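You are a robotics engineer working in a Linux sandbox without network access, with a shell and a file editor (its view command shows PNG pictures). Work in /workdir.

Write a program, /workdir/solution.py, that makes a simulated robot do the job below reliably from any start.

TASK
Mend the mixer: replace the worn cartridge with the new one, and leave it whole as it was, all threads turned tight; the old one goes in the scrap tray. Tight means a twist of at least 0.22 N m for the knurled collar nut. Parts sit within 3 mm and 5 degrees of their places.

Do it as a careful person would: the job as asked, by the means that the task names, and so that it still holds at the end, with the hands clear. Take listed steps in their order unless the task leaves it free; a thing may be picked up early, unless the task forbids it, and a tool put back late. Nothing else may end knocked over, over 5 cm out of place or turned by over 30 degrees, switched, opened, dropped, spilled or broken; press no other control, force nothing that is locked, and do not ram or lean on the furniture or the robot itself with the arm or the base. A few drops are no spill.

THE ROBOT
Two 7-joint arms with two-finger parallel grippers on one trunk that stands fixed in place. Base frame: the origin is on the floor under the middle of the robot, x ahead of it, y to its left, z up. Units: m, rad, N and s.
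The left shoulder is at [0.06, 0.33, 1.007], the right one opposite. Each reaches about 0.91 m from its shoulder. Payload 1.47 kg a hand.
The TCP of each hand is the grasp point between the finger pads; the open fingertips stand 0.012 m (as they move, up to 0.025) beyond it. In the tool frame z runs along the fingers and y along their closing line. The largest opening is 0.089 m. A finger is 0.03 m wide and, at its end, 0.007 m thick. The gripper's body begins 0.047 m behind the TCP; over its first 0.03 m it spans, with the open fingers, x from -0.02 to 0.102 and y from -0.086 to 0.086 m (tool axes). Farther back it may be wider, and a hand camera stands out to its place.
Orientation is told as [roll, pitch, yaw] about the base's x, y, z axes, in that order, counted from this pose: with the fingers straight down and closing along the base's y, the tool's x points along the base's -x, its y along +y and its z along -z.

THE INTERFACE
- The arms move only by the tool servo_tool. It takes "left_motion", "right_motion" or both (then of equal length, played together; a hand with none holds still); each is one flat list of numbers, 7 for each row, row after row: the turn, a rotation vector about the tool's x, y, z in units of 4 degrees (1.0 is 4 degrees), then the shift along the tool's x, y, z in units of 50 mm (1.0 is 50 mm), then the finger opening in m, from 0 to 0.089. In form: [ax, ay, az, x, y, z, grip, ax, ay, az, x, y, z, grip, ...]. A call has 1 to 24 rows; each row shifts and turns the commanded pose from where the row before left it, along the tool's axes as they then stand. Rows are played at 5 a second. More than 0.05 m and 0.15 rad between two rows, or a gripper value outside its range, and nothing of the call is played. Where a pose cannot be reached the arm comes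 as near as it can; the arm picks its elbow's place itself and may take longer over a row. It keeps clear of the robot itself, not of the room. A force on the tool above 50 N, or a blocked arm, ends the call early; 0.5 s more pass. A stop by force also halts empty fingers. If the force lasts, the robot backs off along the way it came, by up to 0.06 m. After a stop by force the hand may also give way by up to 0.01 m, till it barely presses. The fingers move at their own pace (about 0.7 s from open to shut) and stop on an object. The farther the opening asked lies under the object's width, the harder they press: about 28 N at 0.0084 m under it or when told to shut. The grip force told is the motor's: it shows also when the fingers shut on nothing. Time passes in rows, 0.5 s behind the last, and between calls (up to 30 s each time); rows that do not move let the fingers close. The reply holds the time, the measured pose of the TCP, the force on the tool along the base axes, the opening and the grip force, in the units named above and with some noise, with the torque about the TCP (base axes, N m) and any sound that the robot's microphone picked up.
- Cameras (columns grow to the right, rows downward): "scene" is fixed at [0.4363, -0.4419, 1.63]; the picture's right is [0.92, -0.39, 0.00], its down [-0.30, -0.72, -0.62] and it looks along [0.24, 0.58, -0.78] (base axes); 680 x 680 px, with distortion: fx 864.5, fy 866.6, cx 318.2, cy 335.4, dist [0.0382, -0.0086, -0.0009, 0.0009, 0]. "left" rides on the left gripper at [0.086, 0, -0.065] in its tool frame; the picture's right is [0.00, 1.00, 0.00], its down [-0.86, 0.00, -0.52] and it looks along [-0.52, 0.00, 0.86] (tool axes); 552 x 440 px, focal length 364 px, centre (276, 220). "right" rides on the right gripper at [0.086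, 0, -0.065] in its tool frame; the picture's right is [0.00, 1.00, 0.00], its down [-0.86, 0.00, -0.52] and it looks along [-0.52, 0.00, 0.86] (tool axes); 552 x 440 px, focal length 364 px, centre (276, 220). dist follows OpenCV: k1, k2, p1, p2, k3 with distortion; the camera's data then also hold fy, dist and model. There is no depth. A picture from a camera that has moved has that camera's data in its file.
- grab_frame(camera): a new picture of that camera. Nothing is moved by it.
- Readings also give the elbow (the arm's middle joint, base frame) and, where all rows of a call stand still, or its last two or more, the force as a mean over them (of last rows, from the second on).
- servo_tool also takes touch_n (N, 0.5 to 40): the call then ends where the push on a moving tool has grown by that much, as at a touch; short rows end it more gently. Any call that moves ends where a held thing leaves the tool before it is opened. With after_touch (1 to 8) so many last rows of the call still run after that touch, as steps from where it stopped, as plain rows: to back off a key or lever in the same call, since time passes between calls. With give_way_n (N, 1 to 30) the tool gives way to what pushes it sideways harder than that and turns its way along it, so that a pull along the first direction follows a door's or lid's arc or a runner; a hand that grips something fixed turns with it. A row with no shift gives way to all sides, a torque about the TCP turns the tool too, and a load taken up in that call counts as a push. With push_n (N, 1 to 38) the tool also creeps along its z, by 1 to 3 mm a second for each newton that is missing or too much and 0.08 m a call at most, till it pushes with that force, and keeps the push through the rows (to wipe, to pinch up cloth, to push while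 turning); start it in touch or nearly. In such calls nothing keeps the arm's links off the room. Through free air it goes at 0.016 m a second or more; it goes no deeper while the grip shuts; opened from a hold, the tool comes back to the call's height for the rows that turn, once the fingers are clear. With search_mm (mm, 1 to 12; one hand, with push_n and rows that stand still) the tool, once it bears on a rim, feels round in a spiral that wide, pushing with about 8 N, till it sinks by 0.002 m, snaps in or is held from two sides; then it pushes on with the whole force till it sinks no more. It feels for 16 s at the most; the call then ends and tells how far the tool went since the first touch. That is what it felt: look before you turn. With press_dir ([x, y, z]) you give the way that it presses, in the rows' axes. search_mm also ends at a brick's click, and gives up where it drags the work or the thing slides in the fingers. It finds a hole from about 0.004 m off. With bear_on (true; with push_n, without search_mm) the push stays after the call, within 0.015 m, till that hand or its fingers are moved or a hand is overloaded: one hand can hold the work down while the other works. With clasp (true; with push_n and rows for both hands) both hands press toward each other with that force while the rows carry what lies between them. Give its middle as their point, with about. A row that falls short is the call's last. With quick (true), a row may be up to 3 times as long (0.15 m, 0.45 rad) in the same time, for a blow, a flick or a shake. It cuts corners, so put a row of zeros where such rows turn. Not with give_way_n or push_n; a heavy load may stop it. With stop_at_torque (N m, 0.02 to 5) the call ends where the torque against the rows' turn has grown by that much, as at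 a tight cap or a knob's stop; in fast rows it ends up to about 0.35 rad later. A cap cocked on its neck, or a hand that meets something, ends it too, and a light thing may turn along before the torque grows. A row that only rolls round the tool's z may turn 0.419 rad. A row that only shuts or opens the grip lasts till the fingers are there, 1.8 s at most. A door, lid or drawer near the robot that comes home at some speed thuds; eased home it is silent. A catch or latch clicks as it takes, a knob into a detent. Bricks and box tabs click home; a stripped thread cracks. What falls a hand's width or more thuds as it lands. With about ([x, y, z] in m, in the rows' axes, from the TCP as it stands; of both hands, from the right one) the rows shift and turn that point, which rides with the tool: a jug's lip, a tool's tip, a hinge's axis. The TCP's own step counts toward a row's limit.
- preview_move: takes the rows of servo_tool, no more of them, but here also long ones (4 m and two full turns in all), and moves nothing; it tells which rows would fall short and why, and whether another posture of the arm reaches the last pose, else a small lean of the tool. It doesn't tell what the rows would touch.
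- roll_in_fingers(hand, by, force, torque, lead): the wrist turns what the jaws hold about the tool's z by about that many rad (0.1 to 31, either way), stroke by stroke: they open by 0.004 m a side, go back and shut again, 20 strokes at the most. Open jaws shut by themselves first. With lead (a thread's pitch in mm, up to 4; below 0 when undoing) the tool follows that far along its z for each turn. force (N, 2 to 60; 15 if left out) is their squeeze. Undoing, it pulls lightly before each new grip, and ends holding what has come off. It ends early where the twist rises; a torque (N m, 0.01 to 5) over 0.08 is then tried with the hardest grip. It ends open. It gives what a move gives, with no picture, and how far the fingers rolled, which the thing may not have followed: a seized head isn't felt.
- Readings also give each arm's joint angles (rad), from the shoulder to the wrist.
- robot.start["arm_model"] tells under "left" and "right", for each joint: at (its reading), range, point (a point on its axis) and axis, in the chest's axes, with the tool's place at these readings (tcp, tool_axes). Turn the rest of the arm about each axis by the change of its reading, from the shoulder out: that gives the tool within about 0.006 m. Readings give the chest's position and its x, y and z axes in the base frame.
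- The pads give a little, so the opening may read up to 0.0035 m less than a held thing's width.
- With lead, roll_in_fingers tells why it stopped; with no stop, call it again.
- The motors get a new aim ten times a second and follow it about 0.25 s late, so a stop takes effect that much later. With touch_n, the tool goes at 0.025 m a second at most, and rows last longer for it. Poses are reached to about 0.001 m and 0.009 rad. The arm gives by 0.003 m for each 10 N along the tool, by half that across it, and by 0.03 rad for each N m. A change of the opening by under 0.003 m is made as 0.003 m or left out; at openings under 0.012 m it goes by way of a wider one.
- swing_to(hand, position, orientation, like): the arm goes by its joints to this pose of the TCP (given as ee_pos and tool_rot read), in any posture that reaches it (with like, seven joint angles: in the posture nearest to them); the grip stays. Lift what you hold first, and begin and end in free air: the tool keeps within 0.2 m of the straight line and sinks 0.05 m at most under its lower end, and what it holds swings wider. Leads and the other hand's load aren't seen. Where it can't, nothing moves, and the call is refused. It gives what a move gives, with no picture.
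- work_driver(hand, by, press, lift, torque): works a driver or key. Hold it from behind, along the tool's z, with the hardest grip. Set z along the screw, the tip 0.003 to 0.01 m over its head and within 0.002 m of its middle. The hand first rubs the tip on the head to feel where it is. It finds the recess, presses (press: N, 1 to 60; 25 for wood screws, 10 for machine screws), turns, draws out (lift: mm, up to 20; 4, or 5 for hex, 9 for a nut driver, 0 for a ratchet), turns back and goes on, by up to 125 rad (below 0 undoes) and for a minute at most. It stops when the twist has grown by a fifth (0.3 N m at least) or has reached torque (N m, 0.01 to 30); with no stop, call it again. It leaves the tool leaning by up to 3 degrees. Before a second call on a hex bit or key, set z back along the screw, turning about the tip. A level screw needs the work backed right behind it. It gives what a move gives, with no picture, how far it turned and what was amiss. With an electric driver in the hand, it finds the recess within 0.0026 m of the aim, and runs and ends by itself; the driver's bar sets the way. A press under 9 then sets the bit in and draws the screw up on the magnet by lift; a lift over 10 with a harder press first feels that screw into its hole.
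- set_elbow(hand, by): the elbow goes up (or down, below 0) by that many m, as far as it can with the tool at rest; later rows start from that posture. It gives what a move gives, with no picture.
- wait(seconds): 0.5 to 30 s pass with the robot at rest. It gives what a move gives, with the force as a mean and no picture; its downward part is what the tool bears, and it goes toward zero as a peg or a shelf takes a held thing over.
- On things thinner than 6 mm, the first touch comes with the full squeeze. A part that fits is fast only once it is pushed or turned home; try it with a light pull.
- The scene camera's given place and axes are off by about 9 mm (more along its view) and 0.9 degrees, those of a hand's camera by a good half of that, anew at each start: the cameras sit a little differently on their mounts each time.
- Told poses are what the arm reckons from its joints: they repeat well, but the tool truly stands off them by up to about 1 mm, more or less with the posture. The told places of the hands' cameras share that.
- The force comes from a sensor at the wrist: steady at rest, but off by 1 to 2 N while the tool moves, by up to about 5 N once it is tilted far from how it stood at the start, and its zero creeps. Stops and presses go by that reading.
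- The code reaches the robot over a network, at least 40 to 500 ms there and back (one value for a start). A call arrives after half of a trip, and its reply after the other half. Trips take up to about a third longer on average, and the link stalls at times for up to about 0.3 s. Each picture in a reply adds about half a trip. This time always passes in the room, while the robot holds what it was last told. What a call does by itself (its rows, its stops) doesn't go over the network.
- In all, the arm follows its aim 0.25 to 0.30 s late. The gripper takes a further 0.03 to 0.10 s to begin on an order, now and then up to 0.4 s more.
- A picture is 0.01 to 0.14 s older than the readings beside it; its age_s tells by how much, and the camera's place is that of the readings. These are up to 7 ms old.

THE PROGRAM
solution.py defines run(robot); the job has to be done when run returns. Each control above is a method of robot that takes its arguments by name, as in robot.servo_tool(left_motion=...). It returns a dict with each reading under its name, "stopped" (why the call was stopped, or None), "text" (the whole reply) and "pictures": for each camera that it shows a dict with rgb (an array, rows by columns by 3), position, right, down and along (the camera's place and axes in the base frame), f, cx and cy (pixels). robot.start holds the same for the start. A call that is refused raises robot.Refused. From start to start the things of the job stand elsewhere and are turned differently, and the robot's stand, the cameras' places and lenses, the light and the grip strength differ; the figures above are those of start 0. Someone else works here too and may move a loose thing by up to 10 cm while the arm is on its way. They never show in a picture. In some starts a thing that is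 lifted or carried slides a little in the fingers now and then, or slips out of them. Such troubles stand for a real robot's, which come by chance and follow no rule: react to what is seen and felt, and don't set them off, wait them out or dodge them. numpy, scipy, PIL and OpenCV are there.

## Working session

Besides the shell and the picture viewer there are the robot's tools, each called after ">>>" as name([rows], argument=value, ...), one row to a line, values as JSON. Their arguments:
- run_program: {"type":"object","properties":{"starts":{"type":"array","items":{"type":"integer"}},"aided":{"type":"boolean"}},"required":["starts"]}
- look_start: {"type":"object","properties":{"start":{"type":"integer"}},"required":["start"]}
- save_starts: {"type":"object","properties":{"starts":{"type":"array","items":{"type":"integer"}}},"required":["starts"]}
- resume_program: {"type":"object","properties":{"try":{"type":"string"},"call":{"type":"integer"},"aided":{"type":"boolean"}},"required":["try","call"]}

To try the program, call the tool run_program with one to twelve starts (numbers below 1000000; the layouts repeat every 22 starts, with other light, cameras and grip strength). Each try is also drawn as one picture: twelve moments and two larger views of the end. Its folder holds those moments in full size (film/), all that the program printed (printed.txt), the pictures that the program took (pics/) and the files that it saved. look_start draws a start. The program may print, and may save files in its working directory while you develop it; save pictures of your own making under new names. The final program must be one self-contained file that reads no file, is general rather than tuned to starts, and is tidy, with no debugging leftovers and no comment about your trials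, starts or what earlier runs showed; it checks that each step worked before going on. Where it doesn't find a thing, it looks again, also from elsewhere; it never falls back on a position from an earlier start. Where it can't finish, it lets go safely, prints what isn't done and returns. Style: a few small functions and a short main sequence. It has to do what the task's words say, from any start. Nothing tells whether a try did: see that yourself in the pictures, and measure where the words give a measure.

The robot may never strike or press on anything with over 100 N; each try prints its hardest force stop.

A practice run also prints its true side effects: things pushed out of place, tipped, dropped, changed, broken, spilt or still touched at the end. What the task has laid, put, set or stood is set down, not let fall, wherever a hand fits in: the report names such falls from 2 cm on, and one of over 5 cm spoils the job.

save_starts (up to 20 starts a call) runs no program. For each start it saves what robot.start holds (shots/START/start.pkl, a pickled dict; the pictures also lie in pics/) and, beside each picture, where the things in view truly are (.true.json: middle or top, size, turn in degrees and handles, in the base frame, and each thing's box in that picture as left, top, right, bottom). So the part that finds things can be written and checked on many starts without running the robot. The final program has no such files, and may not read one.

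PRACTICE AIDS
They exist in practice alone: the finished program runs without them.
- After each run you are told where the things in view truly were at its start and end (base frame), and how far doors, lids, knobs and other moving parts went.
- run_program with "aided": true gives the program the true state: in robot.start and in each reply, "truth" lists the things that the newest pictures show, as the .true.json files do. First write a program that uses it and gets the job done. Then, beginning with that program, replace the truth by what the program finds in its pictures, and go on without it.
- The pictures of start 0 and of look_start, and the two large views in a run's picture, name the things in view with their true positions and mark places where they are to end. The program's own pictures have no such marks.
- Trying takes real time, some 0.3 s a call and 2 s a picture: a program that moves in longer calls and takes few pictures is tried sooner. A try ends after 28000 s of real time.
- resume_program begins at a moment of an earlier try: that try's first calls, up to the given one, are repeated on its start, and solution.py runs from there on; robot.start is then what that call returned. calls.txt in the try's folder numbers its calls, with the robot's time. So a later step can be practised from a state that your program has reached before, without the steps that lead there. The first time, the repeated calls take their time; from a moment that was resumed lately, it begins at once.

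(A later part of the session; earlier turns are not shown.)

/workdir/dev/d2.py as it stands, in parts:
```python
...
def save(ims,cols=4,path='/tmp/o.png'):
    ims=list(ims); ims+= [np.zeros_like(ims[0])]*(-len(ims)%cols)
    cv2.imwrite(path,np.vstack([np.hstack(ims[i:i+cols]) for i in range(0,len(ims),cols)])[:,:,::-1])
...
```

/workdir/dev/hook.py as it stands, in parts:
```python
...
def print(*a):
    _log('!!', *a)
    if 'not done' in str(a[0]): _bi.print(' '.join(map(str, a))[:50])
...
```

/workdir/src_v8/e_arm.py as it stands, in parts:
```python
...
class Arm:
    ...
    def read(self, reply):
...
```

>>> run_program(starts=[400,401,402,403,404,405,406,407,408,409,410,411], aided=false)

```text
start 400: the program ran to its end; ended at 868 s after 482 calls; force stops 0; side effects: none; picture: runs/061_start400/film.png
truly, at the start (base frame, m): new cartridge middle [0.561, 0.371, 0.757], turned 94.0 degrees; knurled collar nut middle [0.68, 0.12, 0.884], turned -90.0 degrees; tap lever middle [0.644, 0.12, 0.921], turned -90.0 degrees; scrap tray inside top [0.755, -0.112, 0.756], turned -90.0 degrees
truly, at the end (base frame, m): knurled collar nut middle [0.681, 0.12, 0.885], turned 170.0 degrees; tap lever middle [0.645, 0.12, 0.921], turned -91.0 degrees; worn cartridge middle [0.757, -0.111, 0.793], turned -120.0 degrees; scrap tray inside top [0.755, -0.112, 0.756], turned -90.0 degrees
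the mixer is mended

start 401: the program ran to its end; ended at 1181 s after 743 calls; force stops 0; side effects: none; picture: runs/061_start401/film.png
truly, at the start (base frame, m): new cartridge middle [0.57, 0.207, 0.777], turned 88.0 degrees; knurled collar nut middle [0.68, 0.07, 0.884], turned -90.0 degrees; tap lever middle [0.644, 0.07, 0.921], turned -90.0 degrees; scrap tray inside top [0.755, -0.162, 0.756], turned -90.0 degrees
truly, at the end (base frame, m): knurled collar nut middle [0.68, 0.07, 0.885], turned -4.0 degrees; tap lever middle [0.644, 0.071, 0.921], turned -91.0 degrees; worn cartridge middle [0.76, -0.162, 0.793], turned -90.0 degrees; scrap tray inside top [0.755, -0.162, 0.756], turned -90.0 degrees
the lever slipped out of the fingers
the lever cannot be brought to its place as it is held
the lever does not sit as it did
the mixer is mended

start 402: the program ran to its end; ended at 1162 s after 660 calls; force stops 0; side effects: none; picture: runs/061_start402/film.png
truly, at the start (base frame, m): new cartridge middle [0.574, 0.312, 0.757], turned 79.0 degrees; knurled collar nut middle [0.68, 0.07, 0.884], turned -90.0 degrees; tap lever middle [0.644, 0.07, 0.921], turned -90.0 degrees; scrap tray inside top [0.755, -0.162, 0.756], turned -90.0 degrees
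truly, at the end (base frame, m): knurled collar nut middle [0.681, 0.07, 0.885], turned 62.0 degrees; tap lever middle [0.645, 0.069, 0.921], turned -89.0 degrees; worn cartridge middle [0.757, -0.161, 0.793], turned -90.0 degrees; scrap tray inside top [0.755, -0.162, 0.756], turned -90.0 degrees
the lever slipped out of the fingers
the mixer is mended

start 403: the program ran to its end; ended at 885 s after 573 calls; force stops 0; side effects: none; picture: runs/061_start403/film.png
truly, at the start (base frame, m): new cartridge middle [0.579, 0.266, 0.777], turned 152.0 degrees; knurled collar nut middle [0.68, 0.12, 0.884], turned -90.0 degrees; tap lever middle [0.644, 0.12, 0.921], turned -90.0 degrees; scrap tray inside top [0.755, -0.112, 0.756], turned -90.0 degrees
truly, at the end (base frame, m): knurled collar nut middle [0.681, 0.12, 0.885], turned 55.0 degrees; tap lever middle [0.645, 0.118, 0.921], turned -88.0 degrees; worn cartridge middle [0.756, -0.113, 0.793], turned -120.0 degrees; scrap tray inside top [0.755, -0.112, 0.756], turned -90.0 degrees
the mixer is mended

start 404: the program ran to its end; ended at 841 s after 485 calls; force stops 0; side effects: none; picture: runs/061_start404/film.png
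truly, at the start (base frame, m): new cartridge middle [0.576, 0.379, 0.757], turned -79.0 degrees; knurled collar nut middle [0.68, 0.17, 0.884], turned -90.0 degrees; tap lever middle [0.644, 0.17, 0.921], turned -90.0 degrees; scrap tray inside top [0.755, -0.062, 0.756], turned -90.0 degrees
truly, at the end (base frame, m): knurled collar nut middle [0.68, 0.17, 0.885], turned 165.0 degrees; tap lever middle [0.644, 0.169, 0.921], turned -89.0 degrees; worn cartridge middle [0.755, -0.062, 0.793], turned -30.0 degrees; scrap tray inside top [0.755, -0.062, 0.756], turned -90.0 degrees
the mixer is mended

start 405: the program ran to its end; ended at 847 s after 476 calls; force stops 0; side effects: none; picture: runs/061_start405/film.png
truly, at the start (base frame, m): new cartridge middle [0.585, 0.43, 0.777], turned -129.0 degrees; knurled collar nut middle [0.68, 0.17, 0.884], turned -90.0 degrees; tap lever middle [0.644, 0.17, 0.921], turned -90.0 degrees; scrap tray inside top [0.755, -0.062, 0.756], turned -90.0 degrees
truly, at the end (base frame, m): knurled collar nut middle [0.681, 0.17, 0.885], turned 159.0 degrees; tap lever middle [0.645, 0.171, 0.921], turned -92.0 degrees; worn cartridge middle [0.755, -0.063, 0.793], turned -30.0 degrees; scrap tray inside top [0.755, -0.062, 0.756], turned -90.0 degrees
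truly, parts that move: laser bracket slides from 0 (shut) to 160 (open) mm: -0 at the start, -0 to -0 on the way, -0 at the end
the mixer is mended

start 406: the program ran to its end; ended at 1014 s after 513 calls; force stops 0; side effects: none; picture: runs/061_start406/film.png
truly, at the start (base frame, m): new cartridge middle [0.672, 0.337, 0.789], turned -8.0 degrees; knurled collar nut middle [0.68, 0.17, 0.884], turned -90.0 degrees; tap lever middle [0.644, 0.17, 0.921], turned -90.0 degrees; scrap tray inside top [0.755, -0.062, 0.756], turned -90.0 degrees
truly, at the end (base frame, m): knurled collar nut middle [0.68, 0.17, 0.885], turned 170.0 degrees; tap lever middle [0.644, 0.169, 0.921], turned -89.0 degrees; worn cartridge middle [0.756, -0.062, 0.793], turned -30.0 degrees; scrap tray inside top [0.755, -0.062, 0.756], turned -90.0 degrees
the lever slipped out of the fingers
the mixer is mended

start 407: the program ran to its end; ended at 769 s after 463 calls; force stops 0; side effects: none; picture: runs/061_start407/film.png
truly, at the start (base frame, m): new cartridge middle [0.569, 0.224, 0.777], turned 163.0 degrees; knurled collar nut middle [0.68, 0.07, 0.884], turned -90.0 degrees; tap lever middle [0.644, 0.07, 0.921], turned -90.0 degrees; scrap tray inside top [0.755, -0.162, 0.756], turned -90.0 degrees
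truly, at the end (base frame, m): knurled collar nut middle [0.679, 0.07, 0.885], turned 174.0 degrees; tap lever middle [0.644, 0.07, 0.921], turned -89.0 degrees
the mixer is mended

start 408: the program ran to its end; ended at 793 s after 454 calls; force stops 0; side effects: none; picture: runs/061_start408/film.png
truly, at the start (base frame, m): new cartridge middle [0.729, 0.241, 0.789], turned 138.0 degrees; knurled collar nut middle [0.68, 0.07, 0.884], turned -90.0 degrees; tap lever middle [0.644, 0.07, 0.921], turned -90.0 degrees; scrap tray inside top [0.755, -0.162, 0.756], turned -90.0 degrees
truly, at the end (base frame, m): knurled collar nut middle [0.68, 0.07, 0.885], turned 173.0 degrees; tap lever middle [0.645, 0.069, 0.921], turned -89.0 degrees
the mixer is mended

start 409: the program ran to its end; ended at 878 s after 467 calls; force stops 0; side effects: none; picture: runs/061_start409/film.png
truly, at the start (base frame, m): new cartridge middle [0.578, 0.287, 0.777], turned -109.0 degrees; knurled collar nut middle [0.68, 0.07, 0.884], turned -90.0 degrees; tap lever middle [0.644, 0.07, 0.921], turned -90.0 degrees; scrap tray inside top [0.755, -0.162, 0.756], turned -90.0 degrees
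truly, at the end (base frame, m): knurled collar nut middle [0.681, 0.07, 0.885], turned 172.0 degrees; tap lever middle [0.645, 0.07, 0.921], turned -90.0 degrees; worn cartridge middle [0.759, -0.164, 0.793], turned -105.0 degrees; scrap tray inside top [0.755, -0.162, 0.756], turned -90.0 degrees
the mixer is mended

start 410: the program ran to its end; ended at 807 s after 477 calls; force stops 0; side effects: none; picture: runs/061_start410/film.png
truly, at the start (base frame, m): new cartridge middle [0.643, 0.214, 0.789], turned 135.0 degrees; knurled collar nut middle [0.68, 0.07, 0.884], turned -90.0 degrees; tap lever middle [0.644, 0.07, 0.921], turned -90.0 degrees; scrap tray inside top [0.755, -0.162, 0.756], turned -90.0 degrees
truly, at the end (base frame, m): knurled collar nut middle [0.68, 0.07, 0.885], turned 173.0 degrees; tap lever middle [0.644, 0.07, 0.921], turned -89.0 degrees; worn cartridge middle [0.758, -0.161, 0.793], turned -105.0 degrees; scrap tray inside top [0.755, -0.162, 0.756], turned -90.0 degrees
the lever is no longer where it was
the mixer is mended

start 411: the program ran to its end; ended at 761 s after 483 calls; force stops 0; side effects: none; picture: runs/061_start411/film.png
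truly, at the start (base frame, m): new cartridge middle [0.578, 0.28, 0.777], turned -140.0 degrees; knurled collar nut middle [0.68, 0.17, 0.884], turned -90.0 degrees; tap lever middle [0.644, 0.17, 0.921], turned -90.0 degrees; scrap tray inside top [0.755, -0.062, 0.756], turned -90.0 degrees
truly, at the end (base frame, m): knurled collar nut middle [0.68, 0.17, 0.885], turned 170.0 degrees; tap lever middle [0.645, 0.171, 0.921], turned -91.0 degrees; worn cartridge middle [0.756, -0.063, 0.793], turned -30.0 degrees; scrap tray inside top [0.755, -0.062, 0.756], turned -90.0 degrees
truly, parts that move: laser bracket slides from 0 (shut) to 160 (open) mm: -0 at the start, -0 to -0 on the way, -0 at the end
the mixer is mended
```

```bash
cd /workdir && for s in 407 408; do ls runs/061_start$s/pics | grep right | grep png | tail -2; done; cat dev/measure.py; python3 - <<'E'
from PIL import Image
import glob
ims=[]
for s in (407,408):
    f=sorted(glob.glob(f'/workdir/runs/061_start{s}/pics/*right.png'))[-2:]
    ims+= [Image.open(x).convert('RGB') for x in f]
W,H=ims[0].size
m=Image.new('RGB',(2*W,2*H))
for i,im in enumerate(ims): m.paste(im,((i%2)*W,(i//2)*H))
m.save('/workdir/pics/check_tray_407_408.png')
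E
```

```text
226_right.png
229_right.png
222_right.png
226_right.png


def run(robot):
    import builtins
    bench = Bench(1.007)
    left = Arm(robot, 'left', bench)
    bench.tap = pose([0.6803, _Y, 0.74])
    bench.places = {NUT: bench.seat(NUT)}
    left.grip = left.gap
    reach_round(left, NUT.seat + 0.004, NUT_WIDTH, 0.0)
    grip_nut(left, 0.001, 1.2)
    def yaw():
        r = robot.grab_frame(camera='left')
        return [t['yaw'] for t in r['truth'] if 'nut' in t['name']]
    out = [f'zero {left.torque[2]:.2f} yaw {yaw()} on:']
    for _ in range(14):
        left.spin(0.01); out.append(f'{left.torque[2]:.2f}')
        if left.torque[2] > 0.3: break
    out.append(f'yaw {yaw()} back:')
    for i in range(32):
        left.spin(-0.01 if i < 14 else -0.04); out.append(f'{left.torque[2]:.2f}')
        if i in (13, 22): out.append(f'yaw{yaw()}')
    out.append(f'yaw {yaw()}')
    builtins.print(*out)
_Y = 0.12
```

View /workdir/pics/check_tray_407_408.png

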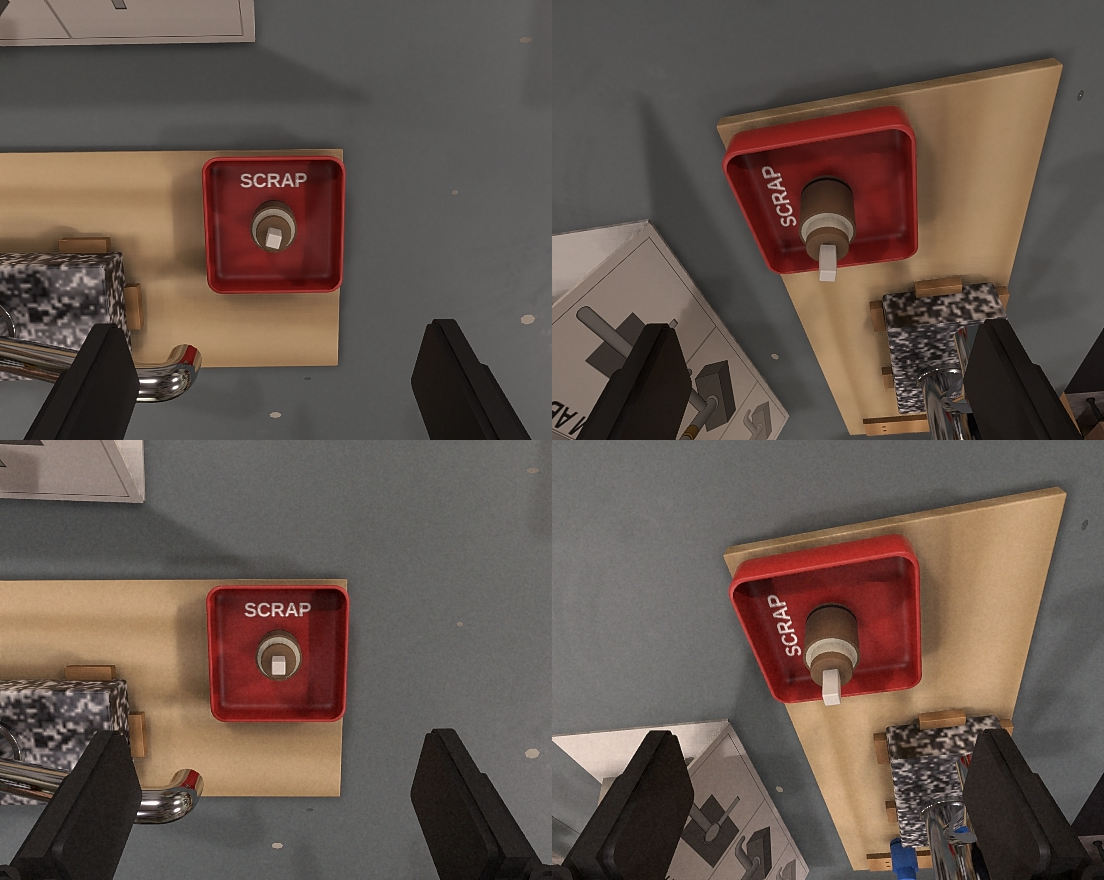

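View /workdir/runs/061_start401/film.png

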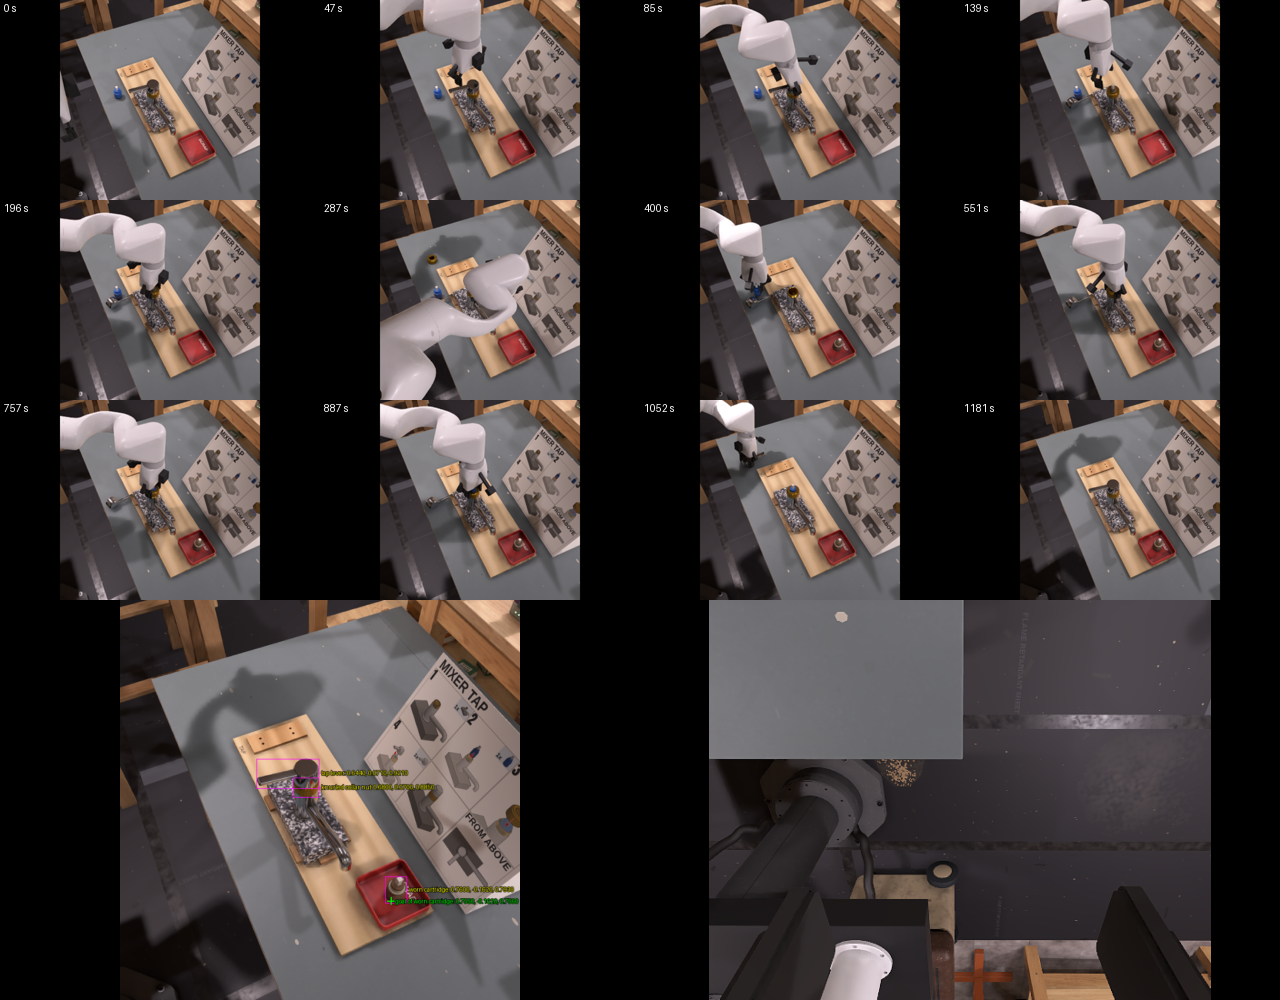

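```bash
cd /workdir && ls runs/061_start401/film start0 start0/pics; python3 - <<'E'
from PIL import Image
im=Image.open('/workdir/runs/061_start401/film.png'); print(im.size)
im.crop((340,840,530,940)).resize((1140,600),Image.LANCZOS).save('/workdir/pics/check_label.png')
E
ls shots | head -3; python3 -c "
import json,glob
f=sorted(glob.glob('/workdir/shots/*/pics/*scene*.true.json')+glob.glob('/workdir/shots/*/*scene*.true.json'))[0]
print(f); print(open(f).read()[:1800])"
```

```text
runs/061_start401/film:
00_0s.png
01_47s.png
02_85s.png
03_139s.png
04_196s.png
05_287s.png
06_400s.png
07_551s.png
08_757s.png
09_887s.png
10_1052s.png
11_1181s.png

start0:
pics

start0/pics:
000_left.json
000_left.png
000_right.json
000_right.png
000_scene.json
000_scene.png
(1280, 1000)
0
1
10
/workdir/shots/0/pics/000_scene.true.json
{"time_s": 0.0, "things": [{"name": "new cartridge", "centre": [0.575, 0.206, 0.777], "size": [0.035, 0.035, 0.074], "yaw": -23.0, "tilt": 0, "foot_top_z": [0.74, 0.814], "box": [203, 311, 233, 359]}, {"name": "knurled collar nut", "centre": [0.68, 0.12, 0.884], "size": [0.051, 0.051, 0.024], "yaw": -90.0, "tilt": 0, "foot_top_z": [0.872, 0.896], "box": [300, 294, 345, 327]}, {"name": "tap lever", "centre": [0.644, 0.12, 0.921], "size": [0.048, 0.12, 0.044], "yaw": -90.0, "tilt": 0, "foot_top_z": [0.899, 0.943], "box": [237, 259, 345, 311]}, {"name": "scrap tray inside", "top": [0.755, -0.112, 0.756], "size": [0.1, 0.1], "yaw": -90.0}]}
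```

View /workdir/pics/check_label.png

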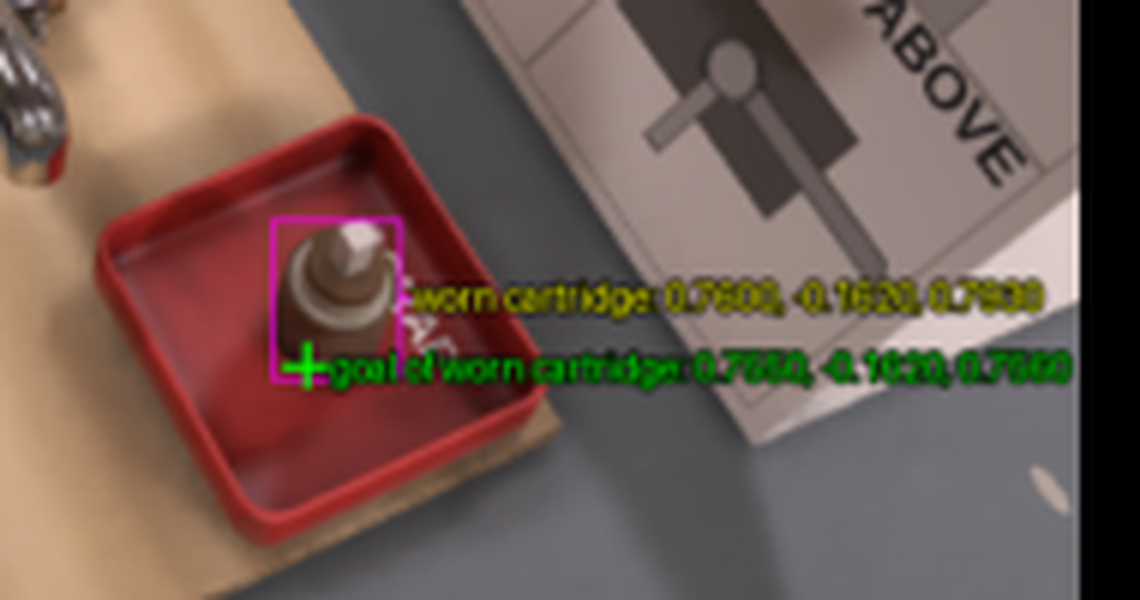

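View /workdir/start0/pics/000_scene.png

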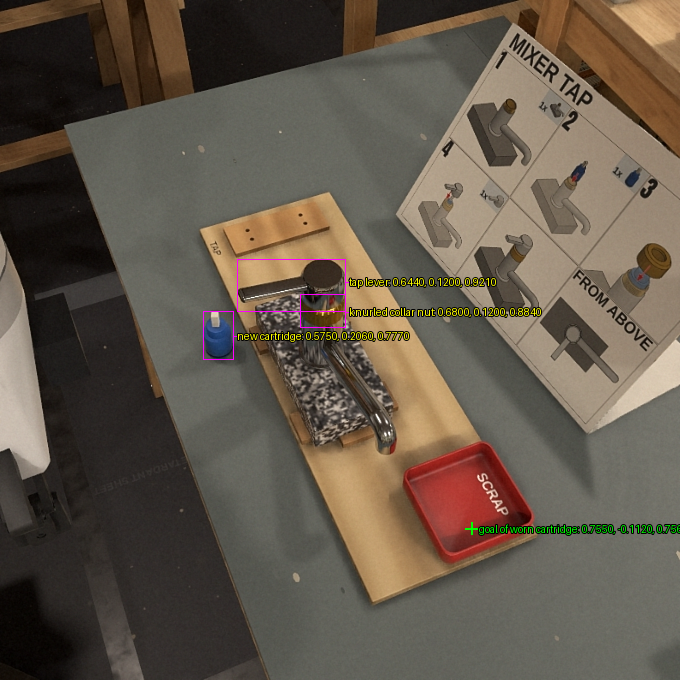

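```bash
cd /workdir && python3 - <<'E'
for s in (402,405):
    L=[l.split() for l in open(f'/workdir/runs/061_start{s}/calls.txt') if l.strip() and l.split()[0].isdigit()]
    g=[(int(l[0]),float(l[1])) for l in L if 'grab_frame' in l]
    print(s,[(a,b) for a,b in zip(g,g[1:]) if b[1]-a[1]>100])
E
cat src/[a-g]_*.py dev/measure.py > solution.py; echo "_Y = 0.07" >> solution.py
```

```text
402 [((63, 124.9), (127, 240.2)), ((282, 539.1), (537, 948.2))]
405 [((61, 121.9), (135, 255.9)), ((293, 552.6), (420, 753.7))]
```

>>> resume_program(try="061_start402", call=537, aided=true)

```text
start 402: the program ran to its end; ended at 1002 s after 53 calls; force stops 0; side effects: tap collar is still touched; picture: runs/062_start402/film.png
truly, at the start (base frame, m): new cartridge middle [0.574, 0.312, 0.757], turned 79.0 degrees; knurled collar nut middle [0.68, 0.07, 0.884], turned -90.0 degrees; tap lever middle [0.644, 0.07, 0.921], turned -90.0 degrees; scrap tray inside top [0.755, -0.162, 0.756], turned -90.0 degrees
truly, at the end (base frame, m): new cartridge middle [0.68, 0.069, 0.889], turned 89.0 degrees; knurled collar nut middle [0.68, 0.07, 0.885], turned 110.0 degrees; tap lever middle [0.561, 0.078, 0.763], turned -100.0 degrees; worn cartridge middle [0.757, -0.161, 0.793], turned -90.0 degrees; scrap tray inside top [0.755, -0.162, 0.756], turned -90.0 degrees; mixer tap middle [0.68, 0.026, 0.819], turned -90.0 degrees; tap kit board middle [0.715, 0.07, 0.751], turned -90.0 degrees; scrap tray middle [0.755, -0.162, 0.766], turned -90.0 degrees; tap leaflet middle [0.988, 0.007, 0.873], turned -96.0 degrees
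zero 0.01 yaw [62.0] on: 0.26 0.49 yaw [61.0] back: 0.27 0.02 -0.23 -0.29 -0.29 -0.30 -0.30 -0.30 -0.29 -0.29 -0.29 -0.30 -0.29 -0.30 yaw[68.0] -0.27 -0.02 -0.03 -0.03 -0.03 -0.03 -0.04 -0.01 -0.04 yaw[89.0] -0.03 0.02 -0.04 0.01 -0.03 -0.03 -0.03 -0.03 -0.03 yaw [110.0]
```

```bash
cd /workdir && cat src/[a-g]_*.py dev/measure.py > solution.py; echo "_Y = 0.17" >> solution.py
```

```text
(no output)
```

>>> resume_program(try="061_start405", call=420, aided=true)

```text
start 405: the program ran to its end; ended at 811 s after 49 calls; force stops 0; side effects: tap collar is still touched; picture: runs/063_start405/film.png
truly, at the start (base frame, m): new cartridge middle [0.585, 0.43, 0.777], turned -129.0 degrees; knurled collar nut middle [0.68, 0.17, 0.884], turned -90.0 degrees; tap lever middle [0.644, 0.17, 0.921], turned -90.0 degrees; scrap tray inside top [0.755, -0.062, 0.756], turned -90.0 degrees
truly, at the end (base frame, m): new cartridge middle [0.681, 0.17, 0.889], turned 90.0 degrees; knurled collar nut middle [0.68, 0.17, 0.885], turned -157.0 degrees; tap lever middle [0.67, 0.531, 0.762], turned -61.0 degrees; worn cartridge middle [0.755, -0.063, 0.793], turned -30.0 degrees; mixer tap middle [0.68, 0.127, 0.819], turned -90.0 degrees; tap kit board middle [0.715, 0.17, 0.751], turned -90.0 degrees; scrap tray middle [0.755, -0.062, 0.766], turned -90.0 degrees; tap leaflet middle [1.002, 0.097, 0.873], turned -99.0 degrees
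truly, parts that move: laser bracket slides from 0 (shut) to 160 (open) mm: -0 at the start, -0 to -0 on the way, -0 at the end
zero 0.00 yaw [159.0] on: 0.23 0.54 yaw [159.0] back: 0.23 0.01 -0.24 -0.24 -0.24 -0.21 -0.21 -0.21 -0.22 -0.29 -0.32 -0.32 -0.31 -0.31 yaw[161.0] -0.31 -0.31 -0.28 -0.24 -0.23 -0.19 -0.18 -0.14 -0.11 yaw[-177.0] -0.11 -0.06 -0.05 -0.06 -0.06 -0.06 -0.06 -0.06 -0.05 yaw [-157.0]
```

```bash
cd /workdir && dev/build final && md5sum solution.py dev/final_v2.py
```

```text
1836 solution.py
6a410577712c9b93386cfcb2208b8012  solution.py
6a410577712c9b93386cfcb2208b8012  dev/final_v2.py
```

>>> run_program(starts=[412,413,414,415,416,417,418,419,420,421,73129,904517], aided=false)

```text
start 412: the program ran to its end; ended at 764 s after 459 calls; force stops 0; side effects: none; picture: runs/064_start412/film.png
truly, at the start (base frame, m): new cartridge middle [0.59, 0.311, 0.777], turned -139.0 degrees; knurled collar nut middle [0.68, 0.07, 0.884], turned -90.0 degrees; tap lever middle [0.644, 0.07, 0.921], turned -90.0 degrees; scrap tray inside top [0.755, -0.162, 0.756], turned -90.0 degrees
truly, at the end (base frame, m): knurled collar nut middle [0.68, 0.07, 0.885], turned 173.0 degrees; tap lever middle [0.645, 0.07, 0.921], turned -90.0 degrees; worn cartridge middle [0.757, -0.162, 0.793], turned -90.0 degrees; scrap tray inside top [0.755, -0.162, 0.756], turned -90.0 degrees
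the mixer is mended

start 413: the program ran to its end; ended at 735 s after 474 calls; force stops 0; side effects: none; picture: runs/064_start413/film.png
truly, at the start (base frame, m): new cartridge middle [0.718, 0.207, 0.789], turned 62.0 degrees; knurled collar nut middle [0.68, 0.07, 0.884], turned -90.0 degrees; tap lever middle [0.644, 0.07, 0.921], turned -90.0 degrees; scrap tray inside top [0.755, -0.162, 0.756], turned -90.0 degrees
truly, at the end (base frame, m): knurled collar nut middle [0.681, 0.07, 0.885], turned 173.0 degrees; tap lever middle [0.645, 0.07, 0.921], turned -89.0 degrees
the mixer is mended

start 414: the program ran to its end; ended at 739 s after 464 calls; force stops 0; side effects: none; picture: runs/064_start414/film.png
truly, at the start (base frame, m): new cartridge middle [0.659, 0.219, 0.789], turned -127.0 degrees; knurled collar nut middle [0.68, 0.07, 0.884], turned -90.0 degrees; tap lever middle [0.644, 0.07, 0.921], turned -90.0 degrees; scrap tray inside top [0.755, -0.162, 0.756], turned -90.0 degrees
truly, at the end (base frame, m): knurled collar nut middle [0.68, 0.07, 0.885], turned 173.0 degrees; tap lever middle [0.644, 0.069, 0.921], turned -89.0 degrees; worn cartridge middle [0.76, -0.16, 0.793], turned -90.0 degrees; scrap tray inside top [0.755, -0.162, 0.756], turned -90.0 degrees
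the mixer is mended

start 415: the program ran to its end; ended at 813 s after 477 calls; force stops 0; side effects: none; picture: runs/064_start415/film.png
truly, at the start (base frame, m): new cartridge middle [0.561, 0.283, 0.757], turned -93.0 degrees; knurled collar nut middle [0.68, 0.07, 0.884], turned -90.0 degrees; tap lever middle [0.644, 0.07, 0.921], turned -90.0 degrees; scrap tray inside top [0.755, -0.162, 0.756], turned -90.0 degrees
truly, at the end (base frame, m): knurled collar nut middle [0.68, 0.07, 0.885], turned 172.0 degrees; tap lever middle [0.644, 0.069, 0.921], turned -88.0 degrees; worn cartridge middle [0.758, -0.163, 0.793], turned -90.0 degrees; scrap tray inside top [0.755, -0.162, 0.756], turned -90.0 degrees
the mixer is mended

start 416: the program ran to its end; ended at 784 s after 497 calls; force stops 0; side effects: none; picture: runs/064_start416/film.png
truly, at the start (base frame, m): new cartridge middle [0.569, 0.221, 0.777], turned 58.0 degrees; knurled collar nut middle [0.68, 0.07, 0.884], turned -90.0 degrees; tap lever middle [0.644, 0.07, 0.921], turned -90.0 degrees; scrap tray inside top [0.755, -0.162, 0.756], turned -90.0 degrees
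truly, at the end (base frame, m): knurled collar nut middle [0.68, 0.07, 0.885], turned 174.0 degrees; tap lever middle [0.644, 0.069, 0.921], turned -89.0 degrees; worn cartridge middle [0.757, -0.161, 0.793], turned -90.0 degrees; scrap tray inside top [0.755, -0.162, 0.756], turned -90.0 degrees
the new cartridge slipped out of the fingers
the mixer is mended

start 417: the program ran to its end; ended at 840 s after 479 calls; force stops 0; side effects: none; picture: runs/064_start417/film.png
truly, at the start (base frame, m): new cartridge middle [0.627, 0.232, 0.789], turned 93.0 degrees; knurled collar nut middle [0.68, 0.07, 0.884], turned -90.0 degrees; tap lever middle [0.644, 0.07, 0.921], turned -90.0 degrees; scrap tray inside top [0.755, -0.162, 0.756], turned -90.0 degrees
truly, at the end (base frame, m): knurled collar nut middle [0.68, 0.069, 0.885], turned 173.0 degrees; tap lever middle [0.644, 0.069, 0.921], turned -89.0 degrees; worn cartridge middle [0.758, -0.162, 0.793], turned -90.0 degrees; scrap tray inside top [0.755, -0.162, 0.756], turned -90.0 degrees
the mixer is mended

start 418: the program ran to its end; ended at 718 s after 458 calls; force stops 0; side effects: none; picture: runs/064_start418/film.png
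truly, at the start (base frame, m): new cartridge middle [0.575, 0.206, 0.777], turned -23.0 degrees; knurled collar nut middle [0.68, 0.12, 0.884], turned -90.0 degrees; tap lever middle [0.644, 0.12, 0.921], turned -90.0 degrees; scrap tray inside top [0.755, -0.112, 0.756], turned -90.0 degrees
truly, at the end (base frame, m): knurled collar nut middle [0.681, 0.12, 0.885], turned 112.0 degrees; tap lever middle [0.645, 0.12, 0.921], turned -89.0 degrees; worn cartridge middle [0.755, -0.112, 0.793], turned -120.0 degrees; scrap tray inside top [0.755, -0.112, 0.756], turned -90.0 degrees
the mixer is mended

start 419: the program ran to its end; ended at 773 s after 485 calls; force stops 0; side effects: none; picture: runs/064_start419/film.png
truly, at the start (base frame, m): new cartridge middle [0.556, 0.276, 0.758], turned -93.0 degrees; knurled collar nut middle [0.68, 0.07, 0.884], turned -90.0 degrees; tap lever middle [0.644, 0.07, 0.921], turned -90.0 degrees; scrap tray inside top [0.755, -0.162, 0.756], turned -90.0 degrees
truly, at the end (base frame, m): knurled collar nut middle [0.68, 0.07, 0.885], turned 172.0 degrees; tap lever middle [0.644, 0.068, 0.921], turned -87.0 degrees; worn cartridge middle [0.757, -0.161, 0.793], turned -90.0 degrees; scrap tray inside top [0.755, -0.162, 0.756], turned -90.0 degrees
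the mixer is mended

start 420: the program ran to its end; ended at 1026 s after 693 calls; force stops 0; side effects: none; picture: runs/064_start420/film.png
truly, at the start (base frame, m): new cartridge middle [0.681, 0.233, 0.789], turned 108.0 degrees; knurled collar nut middle [0.68, 0.07, 0.884], turned -90.0 degrees; tap lever middle [0.644, 0.07, 0.921], turned -90.0 degrees; scrap tray inside top [0.755, -0.162, 0.756], turned -90.0 degrees
truly, at the end (base frame, m): knurled collar nut middle [0.681, 0.07, 0.885], turned -3.0 degrees; tap lever middle [0.645, 0.07, 0.921], turned -91.0 degrees; worn cartridge middle [0.759, -0.163, 0.793], turned -90.0 degrees; scrap tray inside top [0.755, -0.162, 0.756], turned -90.0 degrees
the lever cannot be brought to its place as it is held
the lever slipped out of the fingers
the mixer is mended

start 421: the program ran to its end; ended at 805 s after 465 calls; force stops 0; side effects: none; picture: runs/064_start421/film.png
truly, at the start (base frame, m): new cartridge middle [0.572, 0.121, 0.777], turned 122.0 degrees; knurled collar nut middle [0.68, 0.07, 0.884], turned -90.0 degrees; tap lever middle [0.644, 0.07, 0.921], turned -90.0 degrees; scrap tray inside top [0.755, -0.162, 0.756], turned -90.0 degrees
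truly, at the end (base frame, m): knurled collar nut middle [0.681, 0.07, 0.885], turned 173.0 degrees; tap lever middle [0.645, 0.07, 0.921], turned -91.0 degrees; worn cartridge middle [0.759, -0.162, 0.793], turned -90.0 degrees; scrap tray inside top [0.755, -0.162, 0.756], turned -90.0 degrees
the mixer is mended

start 73129: the program ran to its end; ended at 782 s after 483 calls; force stops 0; side effects: none; picture: runs/064_start73129/film.png
truly, at the start (base frame, m): new cartridge middle [0.556, 0.276, 0.758], turned -93.0 degrees; knurled collar nut middle [0.68, 0.07, 0.884], turned -90.0 degrees; tap lever middle [0.644, 0.07, 0.921], turned -90.0 degrees; scrap tray inside top [0.755, -0.162, 0.756], turned -90.0 degrees
truly, at the end (base frame, m): knurled collar nut middle [0.68, 0.07, 0.885], turned 172.0 degrees; tap lever middle [0.644, 0.07, 0.921], turned -90.0 degrees; worn cartridge middle [0.758, -0.162, 0.793], turned -90.0 degrees; scrap tray inside top [0.755, -0.162, 0.756], turned -90.0 degrees
the lever is no longer where it was
the mixer is mended

start 904517: the program ran to its end; ended at 843 s after 520 calls; force stops 0; side effects: none; picture: runs/064_start904517/film.png
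truly, at the start (base frame, m): new cartridge middle [0.585, 0.43, 0.777], turned -129.0 degrees; knurled collar nut middle [0.68, 0.17, 0.884], turned -90.0 degrees; tap lever middle [0.644, 0.17, 0.921], turned -90.0 degrees; scrap tray inside top [0.755, -0.062, 0.756], turned -90.0 degrees
truly, at the end (base frame, m): knurled collar nut middle [0.68, 0.17, 0.885], turned 174.0 degrees; tap lever middle [0.645, 0.171, 0.921], turned -92.0 degrees; worn cartridge middle [0.756, -0.063, 0.793], turned -30.0 degrees; scrap tray inside top [0.755, -0.062, 0.756], turned -90.0 degrees
the new cartridge slipped out of the fingers
the mixer is mended
```

```bash
cd /workdir && python3 - <<'E'
from PIL import Image
import glob
def fit(f): 
    im=Image.open(f).convert('RGB'); im.thumbnail((440,440)); return im
fs=[sorted(glob.glob('/workdir/runs/064_start413/pics/*right.png'))[-1], sorted(glob.glob('/workdir/runs/064_start413/film/*.png'))[-1]]
for s in (416,904517):
    F=sorted(glob.glob(f'/workdir/runs/064_start{s}/film/*.png'))
    P=sorted(glob.glob(f'/workdir/runs/064_start{s}/pics/*left.png'))
    fs+=[P[-5],F[-1]]
m=Image.new('RGB',(3*440,880))
for i,f in enumerate(fs): m.paste(fit(f),((i//2)*440,(i%2)*440)); print(f)
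m.save('/workdir/pics/check_413_416_904517.png')
E
md5sum solution.py; grep -l "slipped" runs/061_*/printed.txt runs/064_*/printed.txt | wc -l
```

```text
/workdir/runs/064_start413/pics/240_right.png
/workdir/runs/064_start413/film/11_735s.png
/workdir/runs/064_start416/pics/520_left.png
/workdir/runs/064_start416/film/11_784s.png
/workdir/runs/064_start904517/pics/543_left.png
/workdir/runs/064_start904517/film/11_843s.png
6a410577712c9b93386cfcb2208b8012  solution.py
6
```

View /workdir/pics/check_413_416_904517.png

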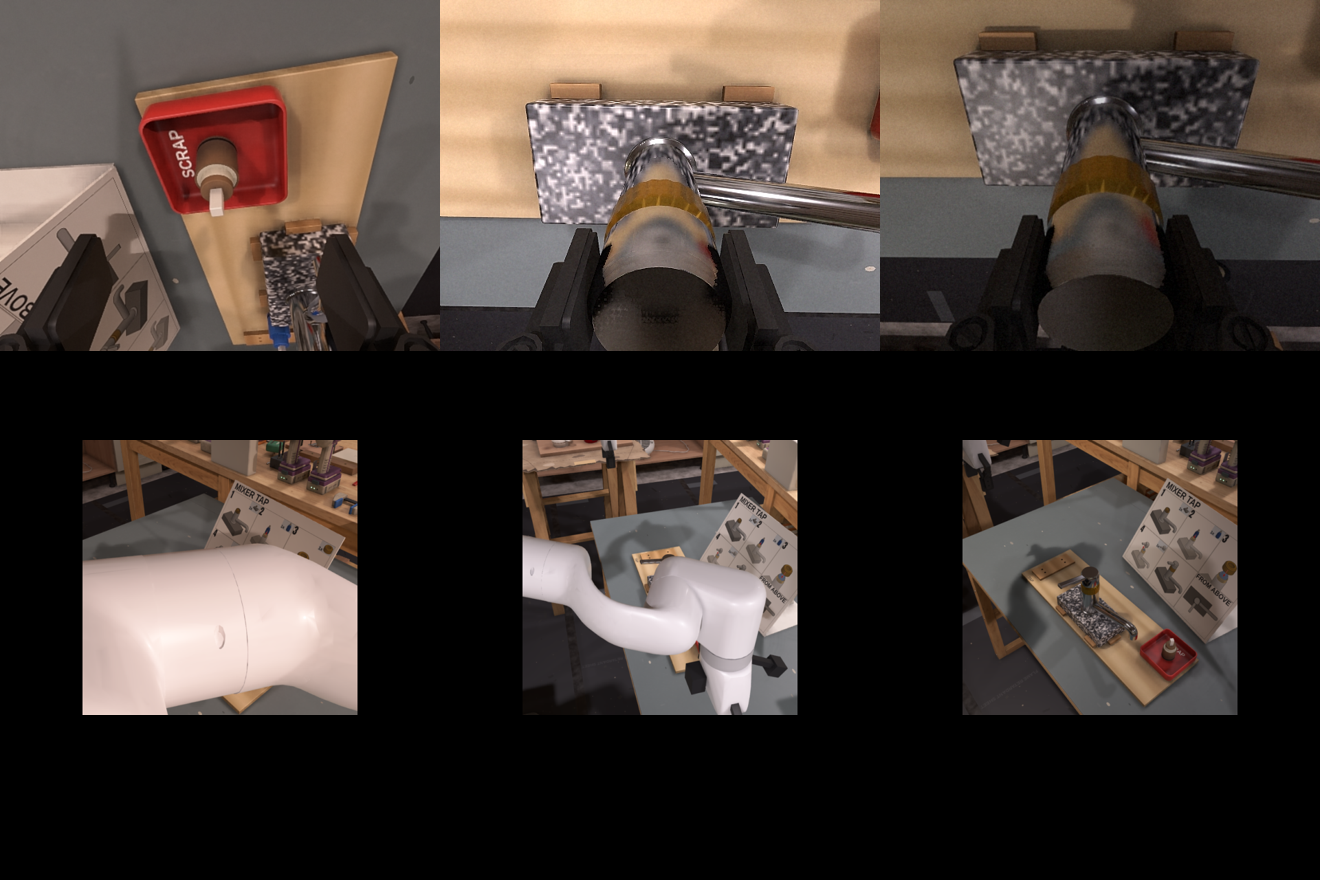

